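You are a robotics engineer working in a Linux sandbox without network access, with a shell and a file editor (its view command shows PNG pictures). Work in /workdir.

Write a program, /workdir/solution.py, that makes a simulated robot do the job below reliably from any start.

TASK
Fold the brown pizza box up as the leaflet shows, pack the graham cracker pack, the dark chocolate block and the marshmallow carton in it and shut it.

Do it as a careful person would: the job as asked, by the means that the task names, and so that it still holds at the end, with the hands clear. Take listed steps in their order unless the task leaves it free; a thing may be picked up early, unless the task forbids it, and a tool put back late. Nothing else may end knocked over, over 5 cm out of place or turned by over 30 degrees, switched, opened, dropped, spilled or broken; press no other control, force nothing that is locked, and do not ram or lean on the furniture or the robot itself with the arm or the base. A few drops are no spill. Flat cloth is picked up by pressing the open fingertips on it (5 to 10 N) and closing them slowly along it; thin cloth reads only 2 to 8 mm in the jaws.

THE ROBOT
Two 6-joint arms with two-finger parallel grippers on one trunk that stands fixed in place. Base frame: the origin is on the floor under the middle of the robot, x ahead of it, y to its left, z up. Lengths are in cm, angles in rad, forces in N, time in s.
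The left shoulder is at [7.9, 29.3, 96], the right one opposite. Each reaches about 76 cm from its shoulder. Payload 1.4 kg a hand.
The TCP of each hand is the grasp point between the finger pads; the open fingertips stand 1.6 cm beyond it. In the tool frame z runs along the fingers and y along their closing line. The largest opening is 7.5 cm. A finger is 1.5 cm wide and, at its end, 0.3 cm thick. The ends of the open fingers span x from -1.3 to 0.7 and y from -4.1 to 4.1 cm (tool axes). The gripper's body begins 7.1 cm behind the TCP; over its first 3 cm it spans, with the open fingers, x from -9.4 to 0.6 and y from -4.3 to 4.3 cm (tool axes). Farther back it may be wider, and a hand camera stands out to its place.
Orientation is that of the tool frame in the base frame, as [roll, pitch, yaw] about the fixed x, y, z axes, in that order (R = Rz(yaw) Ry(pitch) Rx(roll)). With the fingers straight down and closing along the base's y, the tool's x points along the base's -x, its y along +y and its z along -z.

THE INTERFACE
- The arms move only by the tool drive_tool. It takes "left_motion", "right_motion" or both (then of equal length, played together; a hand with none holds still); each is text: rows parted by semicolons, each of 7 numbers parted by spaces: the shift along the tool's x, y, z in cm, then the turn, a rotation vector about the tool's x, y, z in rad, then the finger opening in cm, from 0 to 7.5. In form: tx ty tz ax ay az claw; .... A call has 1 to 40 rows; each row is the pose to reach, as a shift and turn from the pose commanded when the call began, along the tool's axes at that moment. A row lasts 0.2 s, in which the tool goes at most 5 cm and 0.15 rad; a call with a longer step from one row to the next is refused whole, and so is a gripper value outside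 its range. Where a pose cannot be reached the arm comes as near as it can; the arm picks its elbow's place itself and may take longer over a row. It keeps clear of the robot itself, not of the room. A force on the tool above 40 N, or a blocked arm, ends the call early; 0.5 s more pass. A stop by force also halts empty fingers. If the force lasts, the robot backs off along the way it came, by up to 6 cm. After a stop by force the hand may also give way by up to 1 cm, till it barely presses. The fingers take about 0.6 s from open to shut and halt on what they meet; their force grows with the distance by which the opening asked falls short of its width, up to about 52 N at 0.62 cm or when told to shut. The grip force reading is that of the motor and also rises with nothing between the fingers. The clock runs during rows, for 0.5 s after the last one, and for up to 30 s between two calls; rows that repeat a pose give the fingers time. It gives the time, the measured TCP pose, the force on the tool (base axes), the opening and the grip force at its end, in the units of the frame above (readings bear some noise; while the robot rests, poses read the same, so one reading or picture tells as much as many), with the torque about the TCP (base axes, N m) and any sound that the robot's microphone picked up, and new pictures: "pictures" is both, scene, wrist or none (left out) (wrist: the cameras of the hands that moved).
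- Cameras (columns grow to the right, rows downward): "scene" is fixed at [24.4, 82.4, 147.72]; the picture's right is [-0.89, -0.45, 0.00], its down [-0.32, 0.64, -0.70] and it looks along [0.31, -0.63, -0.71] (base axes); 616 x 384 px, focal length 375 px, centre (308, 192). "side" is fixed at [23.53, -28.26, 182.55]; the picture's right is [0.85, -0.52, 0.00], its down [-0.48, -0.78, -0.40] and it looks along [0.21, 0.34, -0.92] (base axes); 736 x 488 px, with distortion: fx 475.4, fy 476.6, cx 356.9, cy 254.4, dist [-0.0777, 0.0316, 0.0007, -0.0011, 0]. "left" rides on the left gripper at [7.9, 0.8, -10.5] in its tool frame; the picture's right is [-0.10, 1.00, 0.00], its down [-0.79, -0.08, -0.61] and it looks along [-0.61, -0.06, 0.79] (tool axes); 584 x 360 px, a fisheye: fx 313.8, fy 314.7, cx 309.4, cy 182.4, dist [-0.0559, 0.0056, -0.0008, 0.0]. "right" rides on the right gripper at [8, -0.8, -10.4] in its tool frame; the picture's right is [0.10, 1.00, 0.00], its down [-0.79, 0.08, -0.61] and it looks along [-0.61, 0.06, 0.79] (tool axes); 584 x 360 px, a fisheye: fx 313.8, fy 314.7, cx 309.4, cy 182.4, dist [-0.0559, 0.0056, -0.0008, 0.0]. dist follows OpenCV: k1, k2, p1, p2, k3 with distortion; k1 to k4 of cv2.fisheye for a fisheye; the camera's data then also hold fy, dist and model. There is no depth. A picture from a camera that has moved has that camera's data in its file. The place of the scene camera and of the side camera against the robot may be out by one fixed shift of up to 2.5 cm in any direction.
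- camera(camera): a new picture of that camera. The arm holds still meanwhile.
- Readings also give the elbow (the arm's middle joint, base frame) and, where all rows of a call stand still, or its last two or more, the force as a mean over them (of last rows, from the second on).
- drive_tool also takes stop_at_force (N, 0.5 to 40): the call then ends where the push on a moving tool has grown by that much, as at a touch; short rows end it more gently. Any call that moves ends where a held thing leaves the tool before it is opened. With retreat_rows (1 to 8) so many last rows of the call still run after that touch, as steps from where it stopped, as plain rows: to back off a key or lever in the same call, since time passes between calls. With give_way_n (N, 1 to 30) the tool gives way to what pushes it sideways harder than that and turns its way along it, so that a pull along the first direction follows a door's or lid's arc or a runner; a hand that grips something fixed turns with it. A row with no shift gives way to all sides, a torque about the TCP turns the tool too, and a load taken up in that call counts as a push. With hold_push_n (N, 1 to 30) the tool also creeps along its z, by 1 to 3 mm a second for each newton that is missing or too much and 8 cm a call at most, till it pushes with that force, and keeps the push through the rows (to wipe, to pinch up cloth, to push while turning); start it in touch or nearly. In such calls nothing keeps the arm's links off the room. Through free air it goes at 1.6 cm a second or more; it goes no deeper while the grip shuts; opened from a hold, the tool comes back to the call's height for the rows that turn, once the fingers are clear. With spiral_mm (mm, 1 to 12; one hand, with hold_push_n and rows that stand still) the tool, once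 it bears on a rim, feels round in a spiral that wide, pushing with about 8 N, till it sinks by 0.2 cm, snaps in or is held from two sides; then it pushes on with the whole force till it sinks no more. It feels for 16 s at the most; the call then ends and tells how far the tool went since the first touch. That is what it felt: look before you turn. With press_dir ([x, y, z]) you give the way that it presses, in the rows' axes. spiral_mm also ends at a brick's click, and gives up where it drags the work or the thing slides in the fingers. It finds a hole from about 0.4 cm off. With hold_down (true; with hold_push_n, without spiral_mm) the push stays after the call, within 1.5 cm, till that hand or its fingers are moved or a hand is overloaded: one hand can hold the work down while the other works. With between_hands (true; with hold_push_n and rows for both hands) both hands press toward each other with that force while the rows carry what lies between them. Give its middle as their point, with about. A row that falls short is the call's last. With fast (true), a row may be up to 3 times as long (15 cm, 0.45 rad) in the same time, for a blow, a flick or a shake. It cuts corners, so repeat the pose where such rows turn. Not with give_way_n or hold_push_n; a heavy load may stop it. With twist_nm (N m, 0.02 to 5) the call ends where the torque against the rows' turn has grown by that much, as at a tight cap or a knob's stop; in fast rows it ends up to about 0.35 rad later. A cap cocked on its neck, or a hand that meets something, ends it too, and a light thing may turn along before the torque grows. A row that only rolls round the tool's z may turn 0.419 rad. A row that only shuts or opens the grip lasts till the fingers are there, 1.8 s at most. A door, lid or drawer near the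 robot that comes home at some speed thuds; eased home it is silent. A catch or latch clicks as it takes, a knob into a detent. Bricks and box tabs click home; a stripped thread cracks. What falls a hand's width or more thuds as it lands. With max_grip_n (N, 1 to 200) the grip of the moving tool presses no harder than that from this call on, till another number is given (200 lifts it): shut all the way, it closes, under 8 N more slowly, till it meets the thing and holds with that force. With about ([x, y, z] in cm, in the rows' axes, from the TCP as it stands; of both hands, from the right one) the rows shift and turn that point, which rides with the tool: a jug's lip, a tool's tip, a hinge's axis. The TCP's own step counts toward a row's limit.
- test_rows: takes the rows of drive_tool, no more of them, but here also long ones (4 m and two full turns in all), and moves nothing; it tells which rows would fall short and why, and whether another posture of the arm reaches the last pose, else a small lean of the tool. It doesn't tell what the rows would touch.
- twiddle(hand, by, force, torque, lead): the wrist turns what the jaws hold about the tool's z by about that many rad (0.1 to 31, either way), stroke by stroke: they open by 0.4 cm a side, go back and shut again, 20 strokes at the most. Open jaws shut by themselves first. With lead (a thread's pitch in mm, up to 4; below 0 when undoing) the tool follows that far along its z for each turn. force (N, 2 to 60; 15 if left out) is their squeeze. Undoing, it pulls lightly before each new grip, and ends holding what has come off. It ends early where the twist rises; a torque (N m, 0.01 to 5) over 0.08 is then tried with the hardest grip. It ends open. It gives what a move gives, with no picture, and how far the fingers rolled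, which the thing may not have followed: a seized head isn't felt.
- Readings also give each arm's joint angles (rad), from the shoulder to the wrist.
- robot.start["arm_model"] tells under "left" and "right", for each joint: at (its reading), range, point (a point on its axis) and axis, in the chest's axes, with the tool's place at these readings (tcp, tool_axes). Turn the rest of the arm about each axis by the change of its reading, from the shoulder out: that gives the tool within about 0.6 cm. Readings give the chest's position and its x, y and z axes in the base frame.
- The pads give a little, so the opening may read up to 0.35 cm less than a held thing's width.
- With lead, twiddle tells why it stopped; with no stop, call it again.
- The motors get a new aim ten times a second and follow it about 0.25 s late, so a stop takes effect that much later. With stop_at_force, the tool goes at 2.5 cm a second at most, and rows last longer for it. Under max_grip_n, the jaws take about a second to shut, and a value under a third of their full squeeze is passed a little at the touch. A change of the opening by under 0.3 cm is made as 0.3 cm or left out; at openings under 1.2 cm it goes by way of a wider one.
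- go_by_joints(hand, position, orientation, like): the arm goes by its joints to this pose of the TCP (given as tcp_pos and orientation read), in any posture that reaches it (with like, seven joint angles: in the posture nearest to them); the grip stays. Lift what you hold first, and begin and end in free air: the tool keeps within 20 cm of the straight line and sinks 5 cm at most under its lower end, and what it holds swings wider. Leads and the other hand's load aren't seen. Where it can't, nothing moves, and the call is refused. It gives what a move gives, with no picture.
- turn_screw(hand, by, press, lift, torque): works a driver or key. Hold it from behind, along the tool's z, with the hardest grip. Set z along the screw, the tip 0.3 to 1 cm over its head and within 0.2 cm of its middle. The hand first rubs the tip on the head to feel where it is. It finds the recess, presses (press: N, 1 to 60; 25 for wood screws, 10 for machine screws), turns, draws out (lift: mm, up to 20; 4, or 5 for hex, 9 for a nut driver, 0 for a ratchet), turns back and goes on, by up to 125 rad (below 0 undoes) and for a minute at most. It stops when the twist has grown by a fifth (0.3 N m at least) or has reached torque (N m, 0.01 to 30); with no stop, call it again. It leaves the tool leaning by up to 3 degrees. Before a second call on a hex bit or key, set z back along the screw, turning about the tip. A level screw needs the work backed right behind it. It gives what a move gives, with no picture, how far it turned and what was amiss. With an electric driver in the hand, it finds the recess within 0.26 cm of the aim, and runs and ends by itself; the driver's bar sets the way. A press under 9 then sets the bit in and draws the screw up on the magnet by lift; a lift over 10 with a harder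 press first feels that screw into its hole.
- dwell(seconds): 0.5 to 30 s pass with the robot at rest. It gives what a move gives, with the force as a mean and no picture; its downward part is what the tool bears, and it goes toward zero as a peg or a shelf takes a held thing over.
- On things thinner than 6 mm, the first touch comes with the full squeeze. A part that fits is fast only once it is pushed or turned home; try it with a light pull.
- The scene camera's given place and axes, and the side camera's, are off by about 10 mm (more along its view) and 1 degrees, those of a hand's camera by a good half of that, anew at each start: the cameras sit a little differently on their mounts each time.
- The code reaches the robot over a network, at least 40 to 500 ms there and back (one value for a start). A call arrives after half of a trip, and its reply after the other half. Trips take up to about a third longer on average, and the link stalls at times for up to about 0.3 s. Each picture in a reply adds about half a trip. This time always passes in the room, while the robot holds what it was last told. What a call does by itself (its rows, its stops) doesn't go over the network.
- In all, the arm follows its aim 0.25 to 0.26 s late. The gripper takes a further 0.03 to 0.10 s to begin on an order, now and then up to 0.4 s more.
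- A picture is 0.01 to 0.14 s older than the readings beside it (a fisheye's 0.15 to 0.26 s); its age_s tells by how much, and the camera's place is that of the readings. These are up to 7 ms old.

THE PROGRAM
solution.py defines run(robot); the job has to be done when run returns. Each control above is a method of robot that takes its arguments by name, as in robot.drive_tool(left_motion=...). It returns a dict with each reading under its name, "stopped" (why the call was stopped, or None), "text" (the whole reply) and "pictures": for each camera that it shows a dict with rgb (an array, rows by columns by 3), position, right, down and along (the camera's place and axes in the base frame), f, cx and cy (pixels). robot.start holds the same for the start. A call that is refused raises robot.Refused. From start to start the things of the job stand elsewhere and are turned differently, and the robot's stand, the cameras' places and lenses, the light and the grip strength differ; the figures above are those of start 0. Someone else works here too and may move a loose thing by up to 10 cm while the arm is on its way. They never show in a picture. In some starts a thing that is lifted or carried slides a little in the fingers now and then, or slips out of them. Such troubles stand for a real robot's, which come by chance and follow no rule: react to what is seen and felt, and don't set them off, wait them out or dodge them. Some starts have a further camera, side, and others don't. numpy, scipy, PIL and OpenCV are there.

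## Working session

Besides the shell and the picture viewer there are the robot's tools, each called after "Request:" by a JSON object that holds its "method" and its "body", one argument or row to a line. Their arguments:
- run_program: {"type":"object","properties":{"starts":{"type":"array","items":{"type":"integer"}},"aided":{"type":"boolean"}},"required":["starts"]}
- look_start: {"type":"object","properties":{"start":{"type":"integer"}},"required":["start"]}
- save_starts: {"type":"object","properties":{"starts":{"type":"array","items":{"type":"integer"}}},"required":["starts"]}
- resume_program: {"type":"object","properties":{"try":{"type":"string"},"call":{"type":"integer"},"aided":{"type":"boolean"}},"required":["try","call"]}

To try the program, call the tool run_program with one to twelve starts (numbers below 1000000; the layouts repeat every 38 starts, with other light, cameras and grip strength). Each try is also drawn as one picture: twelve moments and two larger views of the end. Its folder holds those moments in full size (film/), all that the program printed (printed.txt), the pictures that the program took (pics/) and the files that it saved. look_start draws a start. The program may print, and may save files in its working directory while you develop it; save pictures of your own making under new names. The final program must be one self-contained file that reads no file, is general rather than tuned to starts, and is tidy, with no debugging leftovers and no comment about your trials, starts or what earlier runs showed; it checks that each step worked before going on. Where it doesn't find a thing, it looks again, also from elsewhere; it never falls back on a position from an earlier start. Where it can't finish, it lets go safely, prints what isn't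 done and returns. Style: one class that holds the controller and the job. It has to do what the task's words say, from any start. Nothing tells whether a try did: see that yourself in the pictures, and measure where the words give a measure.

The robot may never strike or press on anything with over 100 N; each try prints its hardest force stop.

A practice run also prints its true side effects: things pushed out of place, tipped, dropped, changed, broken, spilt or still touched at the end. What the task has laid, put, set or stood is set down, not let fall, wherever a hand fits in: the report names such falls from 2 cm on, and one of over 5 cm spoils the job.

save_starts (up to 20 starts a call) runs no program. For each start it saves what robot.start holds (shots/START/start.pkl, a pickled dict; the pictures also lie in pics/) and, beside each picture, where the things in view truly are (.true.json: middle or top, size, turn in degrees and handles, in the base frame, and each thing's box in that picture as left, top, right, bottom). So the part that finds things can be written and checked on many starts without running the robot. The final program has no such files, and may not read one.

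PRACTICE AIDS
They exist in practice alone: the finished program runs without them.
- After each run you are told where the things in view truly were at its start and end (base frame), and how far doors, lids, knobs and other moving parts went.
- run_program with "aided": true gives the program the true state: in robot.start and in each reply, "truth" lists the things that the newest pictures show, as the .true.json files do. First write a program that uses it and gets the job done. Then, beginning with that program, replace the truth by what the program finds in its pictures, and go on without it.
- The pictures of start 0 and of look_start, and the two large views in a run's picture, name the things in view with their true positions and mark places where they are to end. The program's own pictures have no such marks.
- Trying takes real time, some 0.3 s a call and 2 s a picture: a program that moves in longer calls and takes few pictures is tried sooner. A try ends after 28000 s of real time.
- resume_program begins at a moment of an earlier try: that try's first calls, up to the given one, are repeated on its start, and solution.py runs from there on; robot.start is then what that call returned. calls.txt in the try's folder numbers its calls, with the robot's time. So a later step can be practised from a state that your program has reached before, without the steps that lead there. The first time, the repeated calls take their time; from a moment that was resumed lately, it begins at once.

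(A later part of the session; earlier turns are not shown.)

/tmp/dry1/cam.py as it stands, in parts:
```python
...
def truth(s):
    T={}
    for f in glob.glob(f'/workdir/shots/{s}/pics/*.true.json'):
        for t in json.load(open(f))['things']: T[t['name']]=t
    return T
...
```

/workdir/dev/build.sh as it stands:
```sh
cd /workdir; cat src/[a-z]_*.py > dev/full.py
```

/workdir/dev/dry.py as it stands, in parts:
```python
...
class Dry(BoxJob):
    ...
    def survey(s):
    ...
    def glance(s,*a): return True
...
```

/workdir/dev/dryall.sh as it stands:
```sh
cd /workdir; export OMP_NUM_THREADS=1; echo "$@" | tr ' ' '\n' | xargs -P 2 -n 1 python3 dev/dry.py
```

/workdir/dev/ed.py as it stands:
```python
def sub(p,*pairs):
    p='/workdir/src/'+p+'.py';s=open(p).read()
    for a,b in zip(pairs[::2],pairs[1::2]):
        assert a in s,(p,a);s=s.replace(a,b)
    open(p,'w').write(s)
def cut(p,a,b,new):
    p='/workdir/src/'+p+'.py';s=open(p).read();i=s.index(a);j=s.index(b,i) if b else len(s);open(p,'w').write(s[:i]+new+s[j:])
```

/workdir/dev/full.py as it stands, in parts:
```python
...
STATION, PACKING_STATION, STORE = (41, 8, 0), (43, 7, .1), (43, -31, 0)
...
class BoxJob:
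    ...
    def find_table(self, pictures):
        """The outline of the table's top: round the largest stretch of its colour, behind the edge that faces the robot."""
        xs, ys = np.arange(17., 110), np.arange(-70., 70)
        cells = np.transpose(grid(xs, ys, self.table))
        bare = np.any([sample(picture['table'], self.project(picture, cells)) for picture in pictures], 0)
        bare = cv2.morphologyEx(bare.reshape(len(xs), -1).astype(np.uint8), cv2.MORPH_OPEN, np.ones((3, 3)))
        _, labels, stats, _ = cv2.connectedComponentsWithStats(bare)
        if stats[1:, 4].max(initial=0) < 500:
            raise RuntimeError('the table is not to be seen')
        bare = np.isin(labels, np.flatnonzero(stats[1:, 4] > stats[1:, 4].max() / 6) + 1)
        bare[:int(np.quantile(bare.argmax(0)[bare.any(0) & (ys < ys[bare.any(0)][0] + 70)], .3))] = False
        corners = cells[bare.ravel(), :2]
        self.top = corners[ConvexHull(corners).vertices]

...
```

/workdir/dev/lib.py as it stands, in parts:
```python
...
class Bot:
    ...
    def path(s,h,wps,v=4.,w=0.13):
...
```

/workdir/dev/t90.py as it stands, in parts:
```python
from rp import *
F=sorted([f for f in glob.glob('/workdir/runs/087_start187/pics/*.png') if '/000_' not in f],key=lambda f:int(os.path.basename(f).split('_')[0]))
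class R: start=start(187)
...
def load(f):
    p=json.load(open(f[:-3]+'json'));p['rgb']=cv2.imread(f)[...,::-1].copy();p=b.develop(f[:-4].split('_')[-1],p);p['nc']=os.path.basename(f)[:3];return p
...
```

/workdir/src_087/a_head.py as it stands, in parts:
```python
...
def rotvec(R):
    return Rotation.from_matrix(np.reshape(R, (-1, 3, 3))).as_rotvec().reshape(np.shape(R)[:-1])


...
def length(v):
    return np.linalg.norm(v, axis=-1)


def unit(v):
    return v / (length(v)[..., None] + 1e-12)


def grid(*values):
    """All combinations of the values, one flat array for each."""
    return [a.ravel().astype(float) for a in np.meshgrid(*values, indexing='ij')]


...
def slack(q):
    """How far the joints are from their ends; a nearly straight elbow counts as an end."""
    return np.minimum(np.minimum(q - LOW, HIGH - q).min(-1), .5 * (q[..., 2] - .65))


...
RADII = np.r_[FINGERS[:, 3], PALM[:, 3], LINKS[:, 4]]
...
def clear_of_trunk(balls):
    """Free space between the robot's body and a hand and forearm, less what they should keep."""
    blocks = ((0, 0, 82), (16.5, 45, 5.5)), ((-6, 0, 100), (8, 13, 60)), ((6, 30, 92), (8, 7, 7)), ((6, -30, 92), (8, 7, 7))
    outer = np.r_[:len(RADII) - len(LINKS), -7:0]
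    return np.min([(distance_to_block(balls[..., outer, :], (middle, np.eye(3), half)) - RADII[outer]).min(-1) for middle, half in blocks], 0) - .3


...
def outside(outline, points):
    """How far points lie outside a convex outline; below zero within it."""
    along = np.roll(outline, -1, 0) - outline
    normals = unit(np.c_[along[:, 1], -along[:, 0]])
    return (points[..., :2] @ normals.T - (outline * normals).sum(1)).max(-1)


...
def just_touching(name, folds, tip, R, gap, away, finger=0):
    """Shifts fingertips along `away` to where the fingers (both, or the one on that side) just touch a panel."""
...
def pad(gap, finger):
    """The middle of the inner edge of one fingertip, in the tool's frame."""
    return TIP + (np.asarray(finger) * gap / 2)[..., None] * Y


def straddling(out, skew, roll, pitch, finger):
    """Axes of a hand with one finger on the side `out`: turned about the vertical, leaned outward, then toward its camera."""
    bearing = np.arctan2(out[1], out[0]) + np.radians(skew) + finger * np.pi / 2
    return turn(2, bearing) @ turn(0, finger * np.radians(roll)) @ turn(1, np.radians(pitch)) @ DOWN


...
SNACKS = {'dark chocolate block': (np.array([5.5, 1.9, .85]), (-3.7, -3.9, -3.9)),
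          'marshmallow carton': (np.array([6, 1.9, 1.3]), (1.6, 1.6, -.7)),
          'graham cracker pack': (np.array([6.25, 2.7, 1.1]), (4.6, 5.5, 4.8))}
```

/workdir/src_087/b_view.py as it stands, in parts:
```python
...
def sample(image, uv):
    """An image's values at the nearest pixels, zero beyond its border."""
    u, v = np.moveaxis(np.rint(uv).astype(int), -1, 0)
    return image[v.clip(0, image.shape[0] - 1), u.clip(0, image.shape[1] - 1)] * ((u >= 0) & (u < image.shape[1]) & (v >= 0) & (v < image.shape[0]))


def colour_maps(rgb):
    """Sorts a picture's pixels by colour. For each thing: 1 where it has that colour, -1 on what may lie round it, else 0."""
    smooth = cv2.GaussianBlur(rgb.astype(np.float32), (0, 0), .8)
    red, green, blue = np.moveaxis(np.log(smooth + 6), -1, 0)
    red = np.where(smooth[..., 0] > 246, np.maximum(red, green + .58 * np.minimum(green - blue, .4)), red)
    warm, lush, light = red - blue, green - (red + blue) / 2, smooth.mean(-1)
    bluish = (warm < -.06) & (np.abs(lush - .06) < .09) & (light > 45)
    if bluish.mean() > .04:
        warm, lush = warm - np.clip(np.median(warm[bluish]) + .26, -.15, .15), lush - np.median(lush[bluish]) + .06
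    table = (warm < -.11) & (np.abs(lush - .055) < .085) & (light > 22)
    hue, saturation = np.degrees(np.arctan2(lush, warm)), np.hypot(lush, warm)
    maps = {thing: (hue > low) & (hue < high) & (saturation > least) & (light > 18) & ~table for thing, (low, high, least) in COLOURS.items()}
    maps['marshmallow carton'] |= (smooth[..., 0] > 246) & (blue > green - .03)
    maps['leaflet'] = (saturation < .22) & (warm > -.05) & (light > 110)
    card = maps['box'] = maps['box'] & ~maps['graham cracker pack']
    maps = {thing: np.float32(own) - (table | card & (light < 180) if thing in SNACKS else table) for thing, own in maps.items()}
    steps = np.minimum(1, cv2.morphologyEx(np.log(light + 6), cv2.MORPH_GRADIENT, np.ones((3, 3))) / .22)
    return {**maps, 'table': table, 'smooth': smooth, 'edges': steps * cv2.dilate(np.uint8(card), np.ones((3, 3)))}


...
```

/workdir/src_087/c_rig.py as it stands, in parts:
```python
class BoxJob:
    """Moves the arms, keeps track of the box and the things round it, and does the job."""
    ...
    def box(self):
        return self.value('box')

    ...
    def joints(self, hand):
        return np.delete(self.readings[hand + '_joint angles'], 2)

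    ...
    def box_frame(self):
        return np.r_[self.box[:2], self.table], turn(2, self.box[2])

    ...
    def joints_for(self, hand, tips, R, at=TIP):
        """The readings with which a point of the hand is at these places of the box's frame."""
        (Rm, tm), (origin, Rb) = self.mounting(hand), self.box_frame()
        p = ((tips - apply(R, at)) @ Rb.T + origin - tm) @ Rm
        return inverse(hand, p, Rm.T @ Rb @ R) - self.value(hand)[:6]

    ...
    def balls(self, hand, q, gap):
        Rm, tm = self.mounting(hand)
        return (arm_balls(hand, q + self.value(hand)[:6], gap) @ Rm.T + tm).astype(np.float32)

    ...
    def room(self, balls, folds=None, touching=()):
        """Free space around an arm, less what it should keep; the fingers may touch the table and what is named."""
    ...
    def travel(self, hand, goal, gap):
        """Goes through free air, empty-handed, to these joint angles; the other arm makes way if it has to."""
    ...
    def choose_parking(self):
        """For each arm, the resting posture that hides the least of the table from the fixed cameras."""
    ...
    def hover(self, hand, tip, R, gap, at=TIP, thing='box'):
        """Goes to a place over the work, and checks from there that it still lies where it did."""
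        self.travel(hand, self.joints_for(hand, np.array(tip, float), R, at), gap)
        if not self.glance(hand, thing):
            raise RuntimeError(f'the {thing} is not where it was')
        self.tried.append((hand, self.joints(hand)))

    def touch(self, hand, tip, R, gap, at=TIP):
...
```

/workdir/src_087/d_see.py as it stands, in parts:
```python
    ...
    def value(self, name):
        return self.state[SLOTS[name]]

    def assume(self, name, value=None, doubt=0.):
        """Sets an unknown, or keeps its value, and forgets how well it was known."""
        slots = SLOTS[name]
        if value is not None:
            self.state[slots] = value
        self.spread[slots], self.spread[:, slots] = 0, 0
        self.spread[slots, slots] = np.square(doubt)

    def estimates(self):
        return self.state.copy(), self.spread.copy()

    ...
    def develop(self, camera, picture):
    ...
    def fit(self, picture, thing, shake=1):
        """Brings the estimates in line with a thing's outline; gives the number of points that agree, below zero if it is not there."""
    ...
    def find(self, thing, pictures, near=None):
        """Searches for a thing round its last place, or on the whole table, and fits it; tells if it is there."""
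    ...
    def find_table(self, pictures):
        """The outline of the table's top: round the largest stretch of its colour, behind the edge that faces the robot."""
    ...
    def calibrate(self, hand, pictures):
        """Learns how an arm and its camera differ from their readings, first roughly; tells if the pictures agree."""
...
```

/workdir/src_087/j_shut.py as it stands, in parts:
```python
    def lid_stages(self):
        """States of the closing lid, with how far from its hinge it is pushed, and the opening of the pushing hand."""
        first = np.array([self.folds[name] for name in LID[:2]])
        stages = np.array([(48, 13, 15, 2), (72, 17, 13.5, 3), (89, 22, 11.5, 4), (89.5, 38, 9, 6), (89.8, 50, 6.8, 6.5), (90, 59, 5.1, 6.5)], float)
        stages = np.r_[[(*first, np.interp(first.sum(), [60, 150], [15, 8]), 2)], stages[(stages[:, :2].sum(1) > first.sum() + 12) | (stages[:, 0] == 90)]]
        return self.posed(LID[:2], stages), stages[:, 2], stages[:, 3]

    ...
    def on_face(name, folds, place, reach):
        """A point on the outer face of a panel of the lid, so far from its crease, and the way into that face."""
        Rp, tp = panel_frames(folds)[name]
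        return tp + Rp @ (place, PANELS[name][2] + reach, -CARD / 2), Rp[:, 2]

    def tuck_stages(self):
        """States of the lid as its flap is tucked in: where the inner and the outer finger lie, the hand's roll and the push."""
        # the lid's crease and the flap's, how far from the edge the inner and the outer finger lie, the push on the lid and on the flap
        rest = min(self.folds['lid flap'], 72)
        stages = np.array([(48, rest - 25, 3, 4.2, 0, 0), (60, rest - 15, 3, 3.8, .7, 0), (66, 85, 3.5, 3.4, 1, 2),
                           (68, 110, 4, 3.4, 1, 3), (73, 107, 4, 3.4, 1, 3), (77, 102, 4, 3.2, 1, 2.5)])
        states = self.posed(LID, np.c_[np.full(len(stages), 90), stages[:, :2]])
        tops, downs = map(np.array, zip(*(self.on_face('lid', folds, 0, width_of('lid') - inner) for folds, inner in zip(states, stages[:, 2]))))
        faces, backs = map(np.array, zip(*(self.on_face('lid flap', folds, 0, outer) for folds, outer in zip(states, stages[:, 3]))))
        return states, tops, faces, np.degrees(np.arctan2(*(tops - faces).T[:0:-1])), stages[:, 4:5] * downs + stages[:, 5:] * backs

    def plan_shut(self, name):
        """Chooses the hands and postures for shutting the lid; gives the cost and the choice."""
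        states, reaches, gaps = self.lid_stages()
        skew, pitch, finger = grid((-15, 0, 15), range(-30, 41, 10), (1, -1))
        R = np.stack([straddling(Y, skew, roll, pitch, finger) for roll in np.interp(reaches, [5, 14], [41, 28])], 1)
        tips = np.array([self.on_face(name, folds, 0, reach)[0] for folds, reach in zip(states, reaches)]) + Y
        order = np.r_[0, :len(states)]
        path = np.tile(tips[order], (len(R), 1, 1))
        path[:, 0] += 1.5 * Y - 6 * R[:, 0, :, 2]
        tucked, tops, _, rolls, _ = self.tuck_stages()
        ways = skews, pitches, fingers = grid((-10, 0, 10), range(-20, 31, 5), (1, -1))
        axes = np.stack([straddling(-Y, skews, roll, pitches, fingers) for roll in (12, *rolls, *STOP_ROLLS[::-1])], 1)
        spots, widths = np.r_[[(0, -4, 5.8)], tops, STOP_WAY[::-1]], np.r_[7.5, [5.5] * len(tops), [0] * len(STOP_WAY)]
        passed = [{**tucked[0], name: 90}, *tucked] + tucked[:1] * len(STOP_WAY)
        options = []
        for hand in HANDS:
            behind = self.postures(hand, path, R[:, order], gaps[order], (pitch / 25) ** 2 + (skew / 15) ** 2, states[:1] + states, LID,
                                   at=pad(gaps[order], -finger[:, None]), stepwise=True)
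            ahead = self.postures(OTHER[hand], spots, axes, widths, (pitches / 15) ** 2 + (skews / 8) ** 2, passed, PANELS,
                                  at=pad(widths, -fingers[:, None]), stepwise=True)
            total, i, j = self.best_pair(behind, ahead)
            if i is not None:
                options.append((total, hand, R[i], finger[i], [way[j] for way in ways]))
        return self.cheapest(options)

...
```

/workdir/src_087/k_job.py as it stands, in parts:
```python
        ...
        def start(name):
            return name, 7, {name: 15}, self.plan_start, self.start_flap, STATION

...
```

View /workdir/view/b.png

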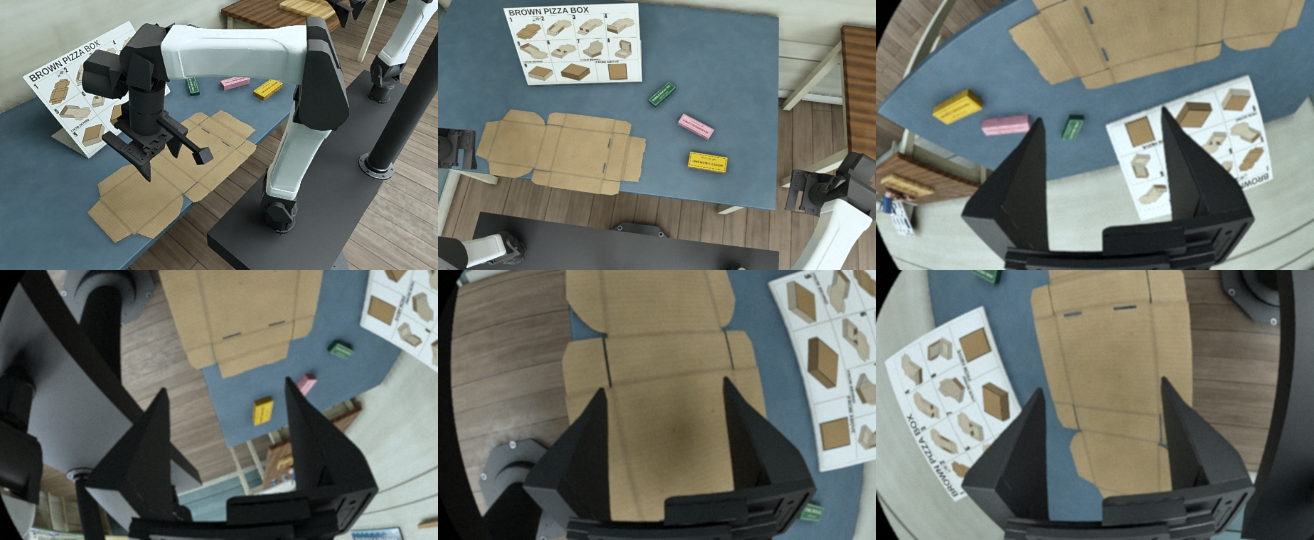

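```bash
cd /workdir; cat > dev/t92.py <<'E'
import glob,cv2,numpy as np,os,random
random.seed(0)
def est(f):
    rgb=cv2.imread(f)[::2,::2,::-1]
    smooth = cv2.GaussianBlur(rgb.astype(np.float32), (0, 0), .6)
    red, green, blue = np.moveaxis(np.log(smooth + 6), -1, 0)
    red = np.where(smooth[..., 0] > 246, np.maximum(red, green + .58 * np.minimum(green - blue, .4)), red)
    w,l,li=red - blue, green - (red + blue) / 2, smooth.mean(-1)
    bl=(w < -.06) & (np.abs(l - .06) < .09) & (li > 45)
    if bl.mean()<=.04: return -.26,-.26,-.26
    return np.median(w[bl]),np.median(w[bl&(w<np.quantile(w[bl],.1)+.2)]),np.median(w[bl&(w<np.quantile(w[bl],.1)+.15)])
tot=np.zeros(3)
for d in sorted(glob.glob('/workdir/runs/08[237]_*')):
    o=[]
    for c in('scene','side','left','right'):
        F=glob.glob(d+'/pics/*_%s.png'%c)
        if not F: continue
        E=np.array([est(f) for f in random.sample(F,min(len(F),40))]);m=np.median(E[:,1]);bad=(np.abs(E-m)>.07).sum(0);tot+=bad
        o+=['%s %.2f %s'%(c[:2],m,bad if bad.any() else '')]
    print(os.path.basename(d),*o)
print(tot)
n=0
for f in glob.glob('/workdir/shots/*/pics/000_*.png'):
    e=est(f)
    if abs(e[0]-e[1])>.03: print(f[15:],np.round(e,2));n+=1
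E
python3 dev/t92.py
```

```text
082_start0 sc -0.20  si -0.16  le -0.19  ri -0.23 [7 7 4]
082_start1 sc -0.13  si -0.22  le -0.22  ri -0.24 [6 6 1]
082_start2 sc -0.26  si -0.26  le -0.25 [1 1 1] ri -0.19 [5 5 0]
082_start29 sc -0.20  si -0.21  le -0.30  ri -0.19 
082_start31 sc -0.29  si -0.32  le -0.22 [1 1 1] ri -0.18 
082_start6 sc -0.23  si -0.27  le -0.27 [1 0 0] ri -0.27 [8 6 3]
082_start7 sc -0.21  si -0.26  le -0.26  ri -0.33 [8 3 0]
082_start8 sc -0.26  si -0.27  le -0.26  ri -0.33 [8 2 0]
083_start81 sc -0.24  si -0.21  le -0.28 [2 1 1] ri -0.25 [11 11  2]
083_start85 sc -0.26  si -0.22  le -0.16  ri -0.21 [6 6 2]
083_start86 sc -0.31  si -0.09  le -0.26  ri -0.23 [12 12  3]
083_start87 sc -0.18  si -0.28  le -0.22  ri -0.21 [4 3 0]
083_start88 sc -0.13  si -0.27  le -0.23  ri -0.20 [6 6 3]
083_start89 sc -0.25  si -0.17  le -0.15  ri -0.18 [1 1 0]
083_start90 sc -0.21  si -0.31  le -0.29 [2 2 1] ri -0.24 [4 4 1]
083_start91 sc -0.22  si -0.26  le -0.25 [3 3 1] ri -0.19 [1 1 0]
083_start92 sc -0.27  si -0.25  le -0.21  ri -0.26 [7 7 0]
083_start94 sc -0.29  si -0.16  le -0.26 [2 2 1] ri -0.22 [5 4 2]
083_start95 sc -0.15  si -0.24  le -0.19 [1 1 1] ri -0.16 
083_start96 sc -0.14  si -0.18  le -0.17  ri -0.31 [11  8  1]
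087_start173 sc -0.21  si -0.22  le -0.22  ri -0.20 [7 7 5]
087_start175 sc -0.30  si -0.21  le -0.28  ri -0.30 [6 5 1]
087_start177 sc -0.21  si -0.25  le -0.20  ri -0.25 
087_start178 sc -0.26  si -0.29  le -0.22  ri -0.19 
087_start179 sc -0.30  si -0.28  le -0.13  ri -0.27 [9 8 2]
087_start180 sc -0.28  si -0.23  le -0.12  ri -0.21 [9 6 1]
087_start182 sc -0.21  si -0.27  le -0.24 [2 2 1] ri -0.21 [6 6 2]
087_start185 sc -0.28  si -0.25  le -0.12  ri -0.20 [4 4 3]
087_start186 sc -0.27  si -0.17  le -0.26 [2 1 1] ri -0.20 [2 2 0]
087_start187 sc -0.39 [3 0 0] si -0.33  le -0.38 [14  2  1] ri -0.29 
[187. 146.  46.]
516/pics/000_side.png [-0.37 -0.4  -0.4 ]
546/pics/000_scene.png [-0.23 -0.34 -0.35]
187/pics/000_scene.png [-0.11 -0.38 -0.38]
187/pics/000_left.png [-0.35 -0.38 -0.38]
18/pics/000_scene.png [-0.34 -0.37 -0.38]
509/pics/000_scene.png [-0.36 -0.4  -0.4 ]
```

```bash
cd /workdir; cat > dev/t93.py <<'E'
from dry import *
d=Dry(180);d.survey()
d.assume('box',[43,5.6,np.radians(34)])
for n,a in {'near side':89,'far side':89,'near front ear':90,'far front ear':90,'near back ear':88,'far back ear':89,'front wall':90,'wall top':84,'inner wall':96,'back wall':12,'lid':17,'lid flap':65,'near wing':87,'far wing':91}.items(): d.assume(n,a)
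o,R=d.box_frame()
for n in SNACKS: d.assume(n,[*(o+R[:,1]*SNACKS[n][1][2])[:2],d.box[2]]);d.packed.add(n)
print(d.value('leaflet'),d.parked)
pickle.dump(d.__dict__|{'robot':None},open('/tmp/d180.pkl','wb'))
for bw,li in((12,17),(8,12),(16,17),(20,17),(25,15)):
  for box in([43,5.6,34],[44.5,4.1,34],[44,8,12]):
    d.assume('box',np.multiply(box,[1,1,1/57.3]));d.assume('back wall',bw);d.assume('lid',li);d.tried=[]
    c,hand,R,finger,ahead=d.plan_shut('lid')
    states, reaches, gaps = d.lid_stages()
    spot,way=d.on_face('lid',states[0],0,reaches[0]);tip=just_touching('lid',states[0],spot,R[0],gaps[0],-way,-finger)
    q=d.joints_for(hand,tip+2.5*Y-6*R[0,:,2],R[0],pad(gaps[0],-finger));q0=d.joints_for(hand,spot+2.5*Y-6*R[0,:,2],R[0],pad(gaps[0],-finger))
    B=d.balls(hand,q,gaps[0])
    print(bw,li,box,'c%.1f'%c,hand,'spot',spot,'tip',tip,'room %.1f %.1f trunk %.1f slack %.2f'%(d.room(B),d.room(d.balls(hand,q0,2)),clear_of_trunk(B),slack(q)),B[0,2]-74)
E
cd dev; python3 t93.py
```

```text
[67.8 15.8 -1.5] {'left': array([-1.4, -0.1,  1.8,  1.3,  1.6, -0.5]), 'right': array([-0.5, -0.1,  1.8,  1.3,  1.6, -0.5])}
12 17 [43, 5.6, 34] c6.8 left spot [ 0.  27.7  8.4] tip [ 0.  29.   6.1] room -0.2 0.9 trunk -0.2 slack 0.54 11.221283
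12 17 [44.5, 4.1, 34] c5.7 left spot [ 0.  27.7  8.4] tip [ 0.  29.2  5.8] room -0.0 1.1 trunk -0.0 slack 0.63 11.270119
12 17 [44, 8, 12] c5.9 left spot [ 0.  27.7  8.4] tip [ 0.  29.1  6. ] room 4.8 3.6 trunk 8.1 slack 0.59 11.659538
8 12 [43, 5.6, 34] c7.6 left spot [ 0.  28.8  5.9] tip [ 0.  30.1  2.1] room 2.2 1.8 trunk 2.2 slack 0.63 7.604851
8 12 [44.5, 4.1, 34] c6.5 left spot [ 0.  28.8  5.9] tip [ 0.  30.   2.6] room 0.6 1.3 trunk 0.6 slack 0.71 7.7197495
8 12 [44, 8, 12] c5.9 left spot [ 0.  28.8  5.9] tip [ 0.  30.1  2.3] room 4.4 2.7 trunk 5.7 slack 0.60 7.9603043
16 17 [43, 5.6, 34] c5.7 left spot [ 0.  27.1  9.7] tip [ 0.  28.6  7.4] room -1.1 0.9 trunk -1.1 slack 0.54 12.905563
16 17 [44.5, 4.1, 34] c6.0 left spot [ 0.  27.1  9.7] tip [ 0.  28.6  7.4] room 0.4 2.0 trunk 0.4 slack 0.57 12.905563
16 17 [44, 8, 12] c5.9 left spot [ 0.  27.1  9.7] tip [ 0.  28.5  7.6] room 5.0 3.9 trunk 9.4 slack 0.58 13.287796
20 17 [43, 5.6, 34] c5.7 left spot [ 0.  26.4 10.9] tip [ 0.  27.7  9.3] room 1.4 3.2 trunk 1.4 slack 0.44 14.36731
20 17 [44.5, 4.1, 34] c5.6 left spot [ 0.  26.4 10.9] tip [ 0.  27.8  9.1] room 0.5 2.3 trunk 0.5 slack 0.62 14.602463
20 17 [44, 8, 12] c5.9 left spot [ 0.  26.4 10.9] tip [ 0.  27.7  9.2] room 5.2 4.3 trunk 9.8 slack 0.54 14.89682
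25 15 [43, 5.6, 34] c5.4 left spot [ 0.  25.7 12. ] tip [ 0.  27.1 10.4] room 1.0 2.7 trunk 1.0 slack 0.53 15.8925705
25 15 [44.5, 4.1, 34] c5.0 left spot [ 0.  25.7 12. ] tip [ 0.  27.  10.5] room 0.1 1.7 trunk 0.1 slack 0.61 16.122635
25 15 [44, 8, 12] c5.9 left spot [ 0.  25.7 12. ] tip [ 0.  27.  10.5] room 5.3 4.5 trunk 9.6 slack 0.51 16.14537
```

```bash
cd /workdir/dev; cat > e38.py <<'E'
from ed import *
sub('b_view',"""    if bluish.mean() > .04:
""","""    if bluish.mean() > .04:
        bluish &= warm < np.quantile(warm[bluish], .1) + .15
""")
sub('c_rig',"""        self.travel(hand, self.joints_for(hand, np.array(tip, float), R, at), gap)
        if not self.glance(hand, thing):
            raise RuntimeError(f'the {thing} is not where it was')
        self.tried.append((hand, self.joints(hand)))
""","""        self.tried.append((hand, self.joints_for(hand, np.array(tip, float), R, at)))
        self.travel(hand, self.tried[-1][1], gap)
        if not self.glance(hand, thing):
            del self.tried[-1]
            raise RuntimeError(f'the {thing} is not where it was')
""")
sub('j_shut',"""    def tuck_stages(self):""","""    def lid_pushes(self, R, finger):
        \"\"\"For each state of the closing lid: where the inner fingertip of a hand with these axes touches it, and the push.\"\"\"
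        tips, forces = [], []
        for folds, reach, gap, axes in zip(*self.lid_stages(), R):
            spot, way = self.on_face('lid', folds, 0, reach)
            tips.append(just_touching('lid', folds, spot, axes, gap, -way, -finger))
            forces.append(way * max(0, .3 * (folds['lid'] - 10)) / reach)
        return np.array(tips), np.array(forces)

    def tuck_stages(self):""",
"""        R = np.stack([straddling(Y, skew, roll, pitch, finger) for roll in np.interp(reaches, [5, 14], [41, 28])], 1)
        tips = np.array([self.on_face(name, folds, 0, reach)[0] for folds, reach in zip(states, reaches)]) + Y
        order = np.r_[0, :len(states)]
        path = np.tile(tips[order], (len(R), 1, 1))
        path[:, 0] += 1.5 * Y - 6 * R[:, 0, :, 2]
""","""        R = np.stack([straddling(Y, skew, roll, pitch, finger) for roll in np.interp(reaches, [5, 14], [41, 28])], 1)
        order = np.r_[0, :len(states)]
        path = np.array([self.lid_pushes(axes, side)[0][order] for axes, side in zip(R, finger)])
        path[:, 0] += 2.5 * Y - 6 * R[:, 0, :, 2]
""",
"""        states, reaches, gaps = self.lid_stages()
        spots, ways = zip(*(self.on_face('lid', folds, 0, reach) for folds, reach in zip(states, reaches)))
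        tips = np.array([just_touching('lid', folds, spot, A, gap, -way, -finger) for folds, spot, A, way, gap in zip(states, spots, R, ways, gaps)])
        forces = np.array([way * max(0, .3 * (folds['lid'] - 10)) / reach for folds, way, reach in zip(states, ways, reaches)])
""","""        (states, _, gaps), (tips, forces) = self.lid_stages(), self.lid_pushes(R, finger)
""")
E
python3 e38.py; cd ..; bash dev/build.sh; cd dev; cat > t94.py <<'E'
from dry import *
d=Dry.__new__(Dry);d.__dict__.update(pickle.load(open('/tmp/d180.pkl','rb')))
for bw,li in((12,17),(16,17),(25,15),(32,4)):
  for box in([43,5.6,34],[44,8,12],[43,7,6]):
    d.assume('box',np.multiply(box,[1,1,1/57.3]));d.assume('back wall',bw);d.assume('lid',li);d.tried=[];t=time.time()
    c,hand,R,finger,ahead=d.plan_shut('lid');t=time.time()-t
    states, reaches, gaps = d.lid_stages();tip=d.lid_pushes(R,finger)[0][0]
    q=d.joints_for(hand,tip+2.5*Y-6*R[0,:,2],R[0],pad(gaps[0],-finger))
    B=d.balls(hand,q,gaps[0])
    print(bw,li,box,'c%.1f'%c,hand,'tip',tip,'room %.1f slack %.2f'%(d.room(B),slack(q)),'%.1fs'%t,rotvec(R[0].T@straddling(Y,0,28,0,finger))*57,ahead)
E
OMP_NUM_THREADS=1 python3 t94.py; cd ..; python3 - <<'P'
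import cv2,numpy as np
ims=[]
for s in (173,175,177,178,179,182,185,186):
    f=cv2.imread('/workdir/runs/087_start%d/film.png'%s)
    import glob
    F=sorted(glob.glob('/workdir/runs/087_start%d/film/*'%s))
    if s==173: print(F)
    row=[cv2.resize(cv2.imread(x),(400,250),interpolation=cv2.INTER_AREA) for x in F[-2:]]
    cv2.putText(row[0],str(s),(5,20),0,.7,(0,0,255),2);ims.append(np.hstack(row))
cv2.imwrite('/workdir/view/b.png',np.vstack([np.hstack(ims[i:i+2]) for i in range(0,8,2)]))
P
```

```text
12 17 [43, 5.6, 34] c7.3 left tip [ 0.  29.   6.2] room 3.3 slack 0.39 1.0s [ -3.4 -22.7  12.8] [np.float64(0.0), np.float64(30.0), np.float64(-1.0)]
12 17 [44, 8, 12] c7.5 left tip [ 0.  29.2  5.8] room 4.7 slack 0.71 0.9s [-0.  19.9 -0. ] [np.float64(10.0), np.float64(30.0), np.float64(-1.0)]
12 17 [43, 7, 6] c7.4 left tip [ 0.  29.2  5.8] room 4.7 slack 0.64 0.9s [-0.  19.9 -0. ] [np.float64(10.0), np.float64(30.0), np.float64(-1.0)]
16 17 [43, 5.6, 34] c6.8 left tip [ 0.  28.3  7.9] room 3.5 slack 0.34 1.0s [ -3.4 -22.7  12.8] [np.float64(0.0), np.float64(30.0), np.float64(-1.0)]
16 17 [44, 8, 12] c6.7 left tip [ 0.  28.5  7.5] room 4.8 slack 0.70 1.0s [-0.  19.9 -0. ] [np.float64(10.0), np.float64(30.0), np.float64(-1.0)]
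16 17 [43, 7, 6] c6.6 left tip [ 0.  28.5  7.5] room 4.8 slack 0.63 1.0s [-0.  19.9 -0. ] [np.float64(10.0), np.float64(30.0), np.float64(-1.0)]
25 15 [43, 5.6, 34] c5.7 left tip [ 0.  27.3 10.1] room 3.8 slack 0.31 1.0s [ -0.  -19.9   0. ] [np.float64(0.0), np.float64(30.0), np.float64(-1.0)]
25 15 [44, 8, 12] c6.4 left tip [ 0.  27.1 10.4] room 5.1 slack 0.69 1.0s [-0.  19.9 -0. ] [np.float64(10.0), np.float64(30.0), np.float64(-1.0)]
25 15 [43, 7, 6] c6.2 left tip [ 0.  27.1 10.4] room 5.1 slack 0.62 1.0s [-0.  19.9 -0. ] [np.float64(10.0), np.float64(30.0), np.float64(-1.0)]
32 4 [43, 5.6, 34] c5.8 left tip [ 0.  27.3 10. ] room 2.1 slack 0.42 1.0s [ -2.3 -12.8  13. ] [np.float64(0.0), np.float64(30.0), np.float64(-1.0)]
32 4 [44, 8, 12] c6.5 left tip [ 0.  27.5  9.8] room 5.0 slack 0.69 0.9s [-0.  19.9 -0. ] [np.float64(10.0), np.float64(30.0), np.float64(-1.0)]
32 4 [43, 7, 6] c6.3 left tip [ 0.  27.5  9.8] room 5.0 slack 0.62 1.0s [-0.  19.9 -0. ] [np.float64(10.0), np.float64(30.0), np.float64(-1.0)]
['/workdir/runs/087_start173/film/00_0s.png', '/workdir/runs/087_start173/film/01_80s.png', '/workdir/runs/087_start173/film/02_150s.png', '/workdir/runs/087_start173/film/03_352s.png', '/workdir/runs/087_start173/film/04_600s.png', '/workdir/runs/087_start173/film/05_757s.png', '/workdir/runs/087_start173/film/06_962s.png', '/workdir/runs/087_start173/film/07_1183s.png', '/workdir/runs/087_start173/film/08_1403s.png', '/workdir/runs/087_start173/film/09_1618s.png', '/workdir/runs/087_start173/film/10_1750s.png', '/workdir/runs/087_start173/film/11_1941s.png']
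```

View /workdir/view/b.png

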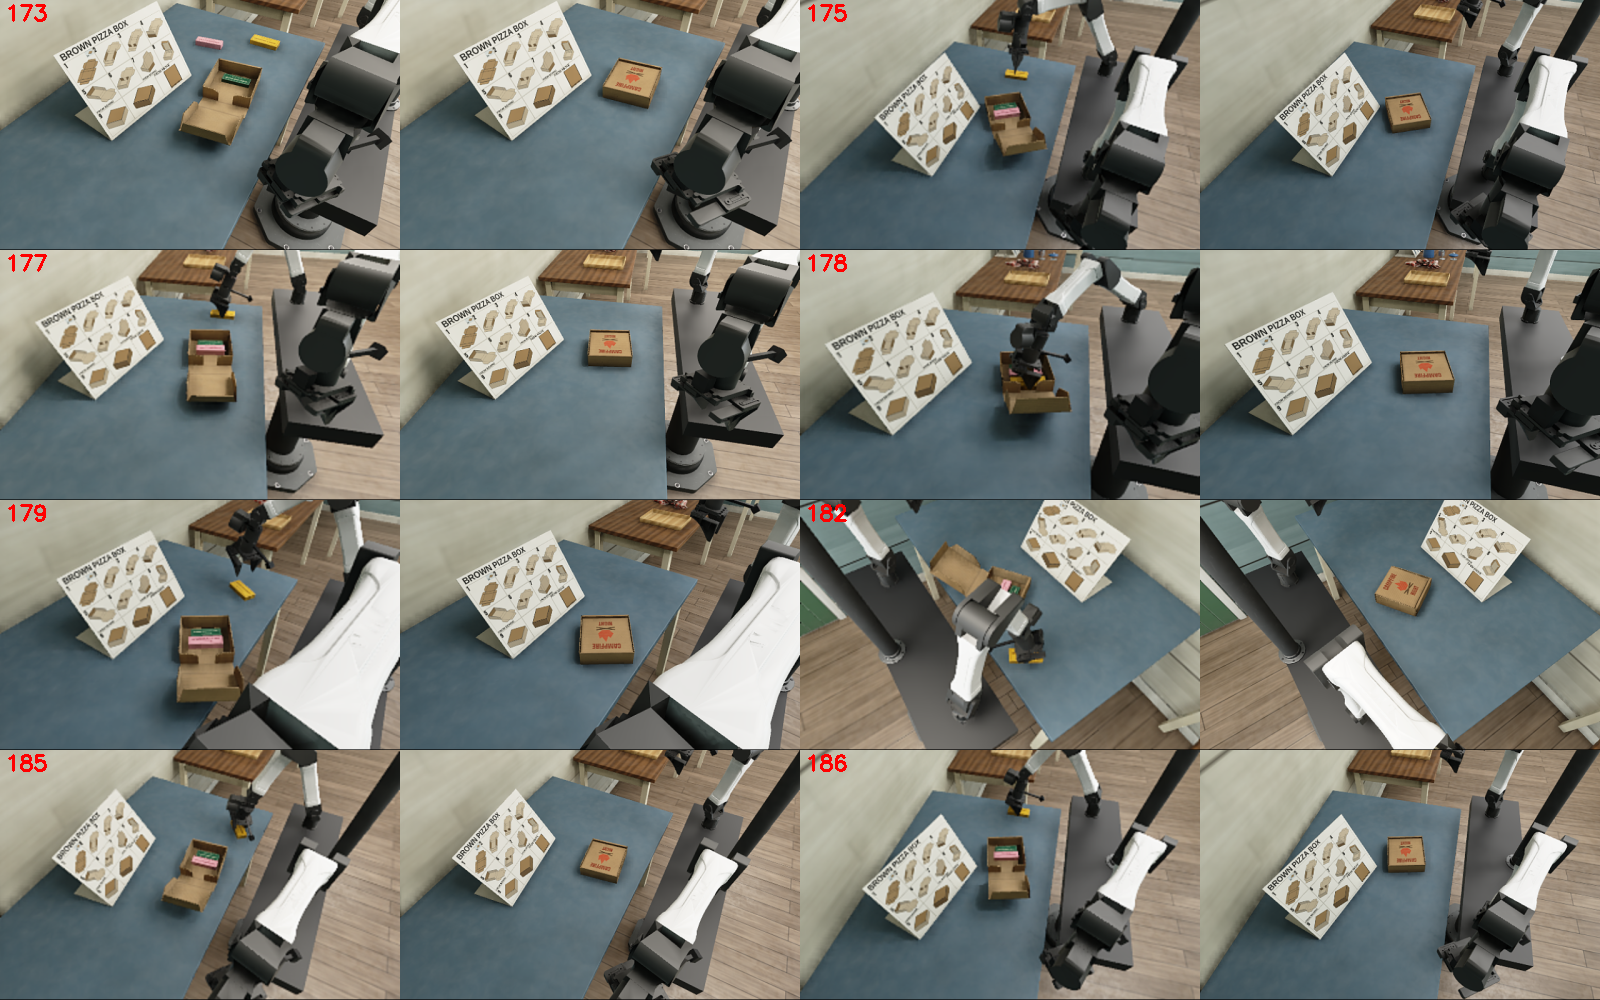

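```bash
cd /workdir; cat > dev/t95.py <<'E'
from rp import *
F=sorted([f for f in glob.glob('/workdir/runs/087_start187/pics/*.png') if '/000_' not in f],key=lambda f:int(os.path.basename(f).split('_')[0]))
for blind in (0,1):
    class R: start=start(187)
    if blind: R.start['pictures'].pop('side')
    b=BoxJob(R);b.choose_parking();b.find_table(b.cameras.values());print(b.top.tolist(),b.parked['left'])
    def load(f):
        p=json.load(open(f[:-3]+'json'));p['rgb']=cv2.imread(f)[...,::-1].copy();p=b.develop(f[:-4].split('_')[-1],p);p['nc']=os.path.basename(f)[:3];return p
    P={os.path.basename(f)[:3]:f for f in F}
    ov=[load(P['006']),load(P['007'])][:2-blind]
    print('box',b.find('box',ov),b.box*[1,1,57.3],b.table)
    print('leaflet',b.find('leaflet',ov),b.value('leaflet'))
    for ks in (('036','039','041','045','048','050','053','056'),('062','065','067','070','072','075','077','080')):
        keep=b.estimates();T=[load(P[k]) for k in ks];print(b.calibrate('left',T),b.box*[1,1,57.3],b.table,[b.fit(p,'box') for p in T]);
        print([(b.find(n,ov),b.value(n)) for n in SNACKS]);b.state,b.spread=keep
    # how much each parking posture hides
    if not blind:
        swing, shoulder = grid((-.5, -.8, -1.1, -1.4), (-.1, -.45, -.8))
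        q = np.c_[swing, shoulder, 1.7 - .5 * shoulder, np.tile([1.3, 1.57, -.45], (len(swing), 1))]
        spots = np.transpose(grid(range(24, 66, 4), range(-36, 52, 4), b.table));balls=b.balls('left',q,7.5);print(b.room(balls),b.cameras['scene']['pose'][0])
        for c in b.fixed:
            eye=b.cameras[c]['pose'][0];print(c,100*(length(np.cross(balls[:, :, None] - eye, unit(spots - eye))) < RADII[:, None]).any(1).mean(1))
E
cd dev; OMP_NUM_THREADS=1 python3 t95.py & cd /workdir; bash dev/dryall.sh 28 4 ; wait
```

```text
[[30.0, -33.0], [31.0, -47.0], [70.0, -50.0], [109.0, -50.0], [109.0, 57.0], [106.0, 68.0], [105.0, 69.0], [33.0, 69.0], [30.0, 68.0]] [-0.5 -0.1  1.8  1.3  1.6 -0.5]
box True [43.4 19.  -0.3] 75.03022049805153
leaflet True [80.4 25.7 -1.4]
True [43.2 19.1 -0.3] 74.85210525537 [np.int64(141), np.int64(57), np.int64(79), np.int64(76), np.int64(104), np.int64(88), np.int64(181), np.int64(37)]
[(True, array([70.1, -5.1,  2.5])), (True, array([ 57.9, -18.1,   1.2])), (True, array([ 45. , -23.6,   1.5]))]
True [43.2 19.2 -0.3] 74.84581048264218 [np.int64(164), np.int64(102), np.int64(175), np.int64(58), np.int64(53), np.int64(85), np.int64(50), np.int64(99)]
[(True, array([70.2, -5. ,  2.5])), (True, array([ 57.9, -18. ,   1.2])), (True, array([ 45.1, -23.6,   1.5]))]
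[11.9  8.3  4.4 11.9  7.3  3.2 12.8  8.3  4.3 13.4 10.1  5.6] [ -5.2  63.6 149.4]
scene [41.7 44.2 52.1 59.5 54.5 58.3 77.3 74.  59.1 73.1 71.5 42.1]
side [0. 0. 0. 0. 0. 0. 0. 0. 0. 0. 0. 0.]
[[62.0, 69.0], [62.0, -9.0], [68.0, -19.0], [94.0, -45.0], [97.0, -47.0], [106.0, -50.0], [109.0, -50.0], [109.0, 57.0], [108.0, 58.0], [106.0, 59.0], [82.0, 68.0], [79.0, 69.0]] [-0.5 -0.1  1.8  1.3  1.6 -0.5]
box False [0. 0. 0.] 74.0
leaflet False [0. 0. 0.]
False [0. 0. 0.] 74.0 [0, 0, 0, 0, 0, 0, 0, 0]
[(True, array([73.4, -7.2,  2.5])), (True, array([ 60.7, -20.2,   1.2])), (True, array([ 48.5, -26.8,   1.5]))]
False [0. 0. 0.] 74.0 [0, 0, 0, 0, 0, 0, 0, 0]
[(True, array([73.4, -7.2,  2.5])), (True, array([ 60.7, -20.2,   1.2])), (True, array([ 48.5, -26.8,   1.5]))]
28 64s elb0.77 @35,-3,0.2 {dcb53,-18>54,-25} [>40,2,0.2] [>38,8,0.0] [>38,8,-0.1] raise:fs=8 [>38,8,0.0] [>42,14,0.2] [>44,8,0.6] [>44,8,0.3] 
4 100s elb0.74 @52,11,0.4 {dcb55,-20>44,-31} {gcp43,-15>46,-22} [>42,5,0.4] raise:fs=7 [>44,8,0.0] fold_:nfe=11 fold_:nbe=12 [>40,8,0.0] [>44,-4,0.2] twist:nW=8 [>44,8,0.6] [>44,8,0.2] [>44,2,0.2] 
```

```bash
cd /workdir; cat > dev/t96.py <<'E'
from rp import *
from cam import truth
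N=sorted(map(int,os.listdir('/workdir/shots')));no=[];out=[]
for n in N:
    S=start(n)
    if 'side' not in S['pictures']: no.append(n)
    r=[]
    for blind in (0,1):
        class R: start=S
        if blind: S['pictures'].pop('side',0)
        b=BoxJob(R)
        try: b.find_table(b.cameras.values());t=truth(n)['brown pizza box']['centre'];r+=[b.top[:,0].min(),outside(b.top,np.array(t))]
        except RuntimeError: r+=[99,99]
    if abs(r[0]-r[2])>4 or r[3]>-3: print(n,np.round(r),np.round(S['pictures']['scene']['position']))
print('no side',no,len(N))
E
cd dev; OMP_NUM_THREADS=1 python3 t96.py; ls /workdir/runs/087_*/pics/000_side.png | wc -l
```

```text
4 [ 35. -17.  64.  12.] [ -1.  87. 166.]
6 [ 26. -15.  50.   9.] [ 42.  82. 139.]
10 [ 31. -14.  57.  12.] [ 27.  83. 144.]
28 [ 19. -16.  49.  14.] [ 14.  68. 133.]
29 [ 20. -19.  49.  10.] [ 30.  66. 158.]
31 [26. -5. 31.  0.] [  8.  73. 153.]
35 [ 28. -14.  40.   3.] [  8. -50. 166.]
180 [ 22. -13.  52.  17.] [ 16.  63. 141.]
187 [ 30. -12.  62.  20.] [ -5.  64. 149.]
500 [ 25. -16.  59.  18.] [ 13.  69. 150.]
501 [ 17. -13.  34.   4.] [ 33.  73. 148.]
504 [ 30. -15.  64.  19.] [ 16.  92. 183.]
519 [ 20. -21.  59.  18.] [ 23.  67. 162.]
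525 [ 17. -14.  40.   9.] [ 21. -49. 169.]
533 [ 17. -17.  33.  -1.] [  3.  72. 144.]
536 [ 36. -16.  54.   2.] [ 10.  61. 146.]
537 [ 34. -13.  59.  11.] [  8.  75. 147.]
542 [ 30. -15.  64.  19.] [ 16.  81. 142.]
549 [ 25. -12.  50.  13.] [ 29.  59. 160.]
554 [ 21. -17.  45.   7.] [ -3.  73. 158.]
556 [ 30. -16.  48.   2.] [ 41.  74. 167.]
no side [] 100
10
```

```bash
cd /workdir/dev; cp full.py /tmp/full_prev.py; cat > e39.py <<'E'
from ed import *
sub('d_see',"""        bare[:int(np.quantile(bare.argmax(0)[bare.any(0) & (ys < ys[bare.any(0)][0] + 70)], .3))] = False
""","""        fronts = bare.argmax(0)[bare[xs < STATION[0]].any(0)][:70]
        bare[:int(np.quantile(fronts, .3)) if len(fronts) > 10 else 0] = False
""")
E
python3 e39.py; cd ..; bash dev/build.sh; cd dev; cat > t97.py <<'E'
from rp import *
from cam import truth
sys.path.insert(0,'/tmp');import full_prev
def edge(b):
    xs=np.arange(15,80.);return xs[(outside(b.top,np.c_[xs,0*xs+5])<=0).argmax()]
def both(S,P=None):
    r=[]
    for cls,blind in ((full_prev.BoxJob,0),(BoxJob,0),(BoxJob,1)):
        class R: start=S
        b=cls(R);pics=[b.develop(c,p) for c,p in (P or S['pictures']).items() if c in('scene','side')[:2-blind]]
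        b.find_table(pics);r+=[edge(b)]
    return r
for n in sorted(map(int,os.listdir('/workdir/shots'))):
    r=both(start(n))
    if abs(r[0]-r[1])>1 or abs(r[2]-r[1])>5: print(n,r)
for d in sorted(glob.glob('/workdir/runs/08[37]_*')):
    F=sorted(glob.glob(d+'/pics/*_s*.png'),key=lambda f:int(os.path.basename(f).split('_')[0]));o=[]
    for k in (0,2,4):
        o+=[both(start(0),{f[:-4].split('_')[-1]:{**json.load(open(f[:-3]+'json')),'rgb':cv2.imread(f)[...,::-1].copy()} for f in F[k:k+2]})]
    print(d[14:],np.array(o,int).tolist())
E
OMP_NUM_THREADS=1 python3 t97.py
```

```text
4 [np.float64(35.0), np.float64(35.0), np.float64(48.0)]
6 [np.float64(26.0), np.float64(26.0), np.float64(36.0)]
9 [np.float64(31.0), np.float64(28.0), np.float64(29.0)]
10 [np.float64(31.0), np.float64(31.0), np.float64(44.0)]
28 [np.float64(19.0), np.float64(19.0), np.float64(32.0)]
31 [np.float64(26.0), np.float64(24.0), np.float64(26.0)]
180 [np.float64(22.0), np.float64(22.0), np.float64(31.0)]
187 [np.float64(30.0), np.float64(30.0), np.float64(51.0)]
500 [np.float64(25.0), np.float64(25.0), np.float64(42.0)]
504 [np.float64(30.0), np.float64(30.0), np.float64(52.0)]
519 [np.float64(20.0), np.float64(20.0), np.float64(42.0)]
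525 [np.float64(17.0), np.float64(17.0), np.float64(32.0)]
533 [np.float64(17.0), np.float64(17.0), np.float64(26.0)]
536 [np.float64(36.0), np.float64(36.0), np.float64(46.0)]
537 [np.float64(35.0), np.float64(35.0), np.float64(43.0)]
542 [np.float64(30.0), np.float64(30.0), np.float64(47.0)]
549 [np.float64(25.0), np.float64(25.0), np.float64(36.0)]
554 [np.float64(21.0), np.float64(19.0), np.float64(18.0)]
556 [np.float64(30.0), np.float64(30.0), np.float64(36.0)]
083_start81 [[35, 35, 36], [35, 25, 27], [35, 25, 27]]
083_start85 [[29, 29, 29], [29, 29, 24], [29, 29, 24]]
083_start86 [[31, 31, 31], [31, 31, 31], [31, 31, 31]]
083_start87 [[18, 18, 22], [18, 18, 19], [18, 18, 19]]
083_start88 [[24, 24, 24], [24, 24, 24], [24, 24, 24]]
083_start89 [[19, 19, 22], [19, 19, 27], [19, 19, 27]]
083_start90 [[27, 27, 27], [27, 27, 27], [27, 27, 27]]
083_start91 [[29, 29, 29], [29, 29, 29], [29, 29, 29]]
083_start92 [[24, 24, 28], [24, 24, 28], [24, 24, 28]]
083_start94 [[25, 25, 25], [25, 25, 25], [25, 25, 25]]
083_start95 [[25, 24, 24], [24, 24, 24], [24, 24, 24]]
083_start96 [[25, 25, 25], [25, 25, 25], [25, 25, 25]]
087_start173 [[18, 18, 18], [18, 18, 18], [18, 18, 18]]
087_start175 [[19, 19, 20], [19, 19, 20], [19, 19, 20]]
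087_start177 [[22, 22, 24], [22, 22, 24], [22, 22, 24]]
087_start178 [[21, 21, 21], [21, 21, 21], [21, 21, 21]]
087_start179 [[29, 29, 32], [29, 29, 32], [29, 29, 32]]
087_start180 [[22, 22, 31], [22, 22, 22], [22, 22, 22]]
087_start182 [[26, 25, 27], [26, 25, 27], [26, 25, 27]]
087_start185 [[25, 25, 25], [25, 25, 25], [25, 25, 25]]
087_start186 [[20, 20, 29], [20, 20, 21], [20, 20, 21]]
087_start187 [[30, 30, 51], [30, 30, 33], [30, 30, 33]]
```

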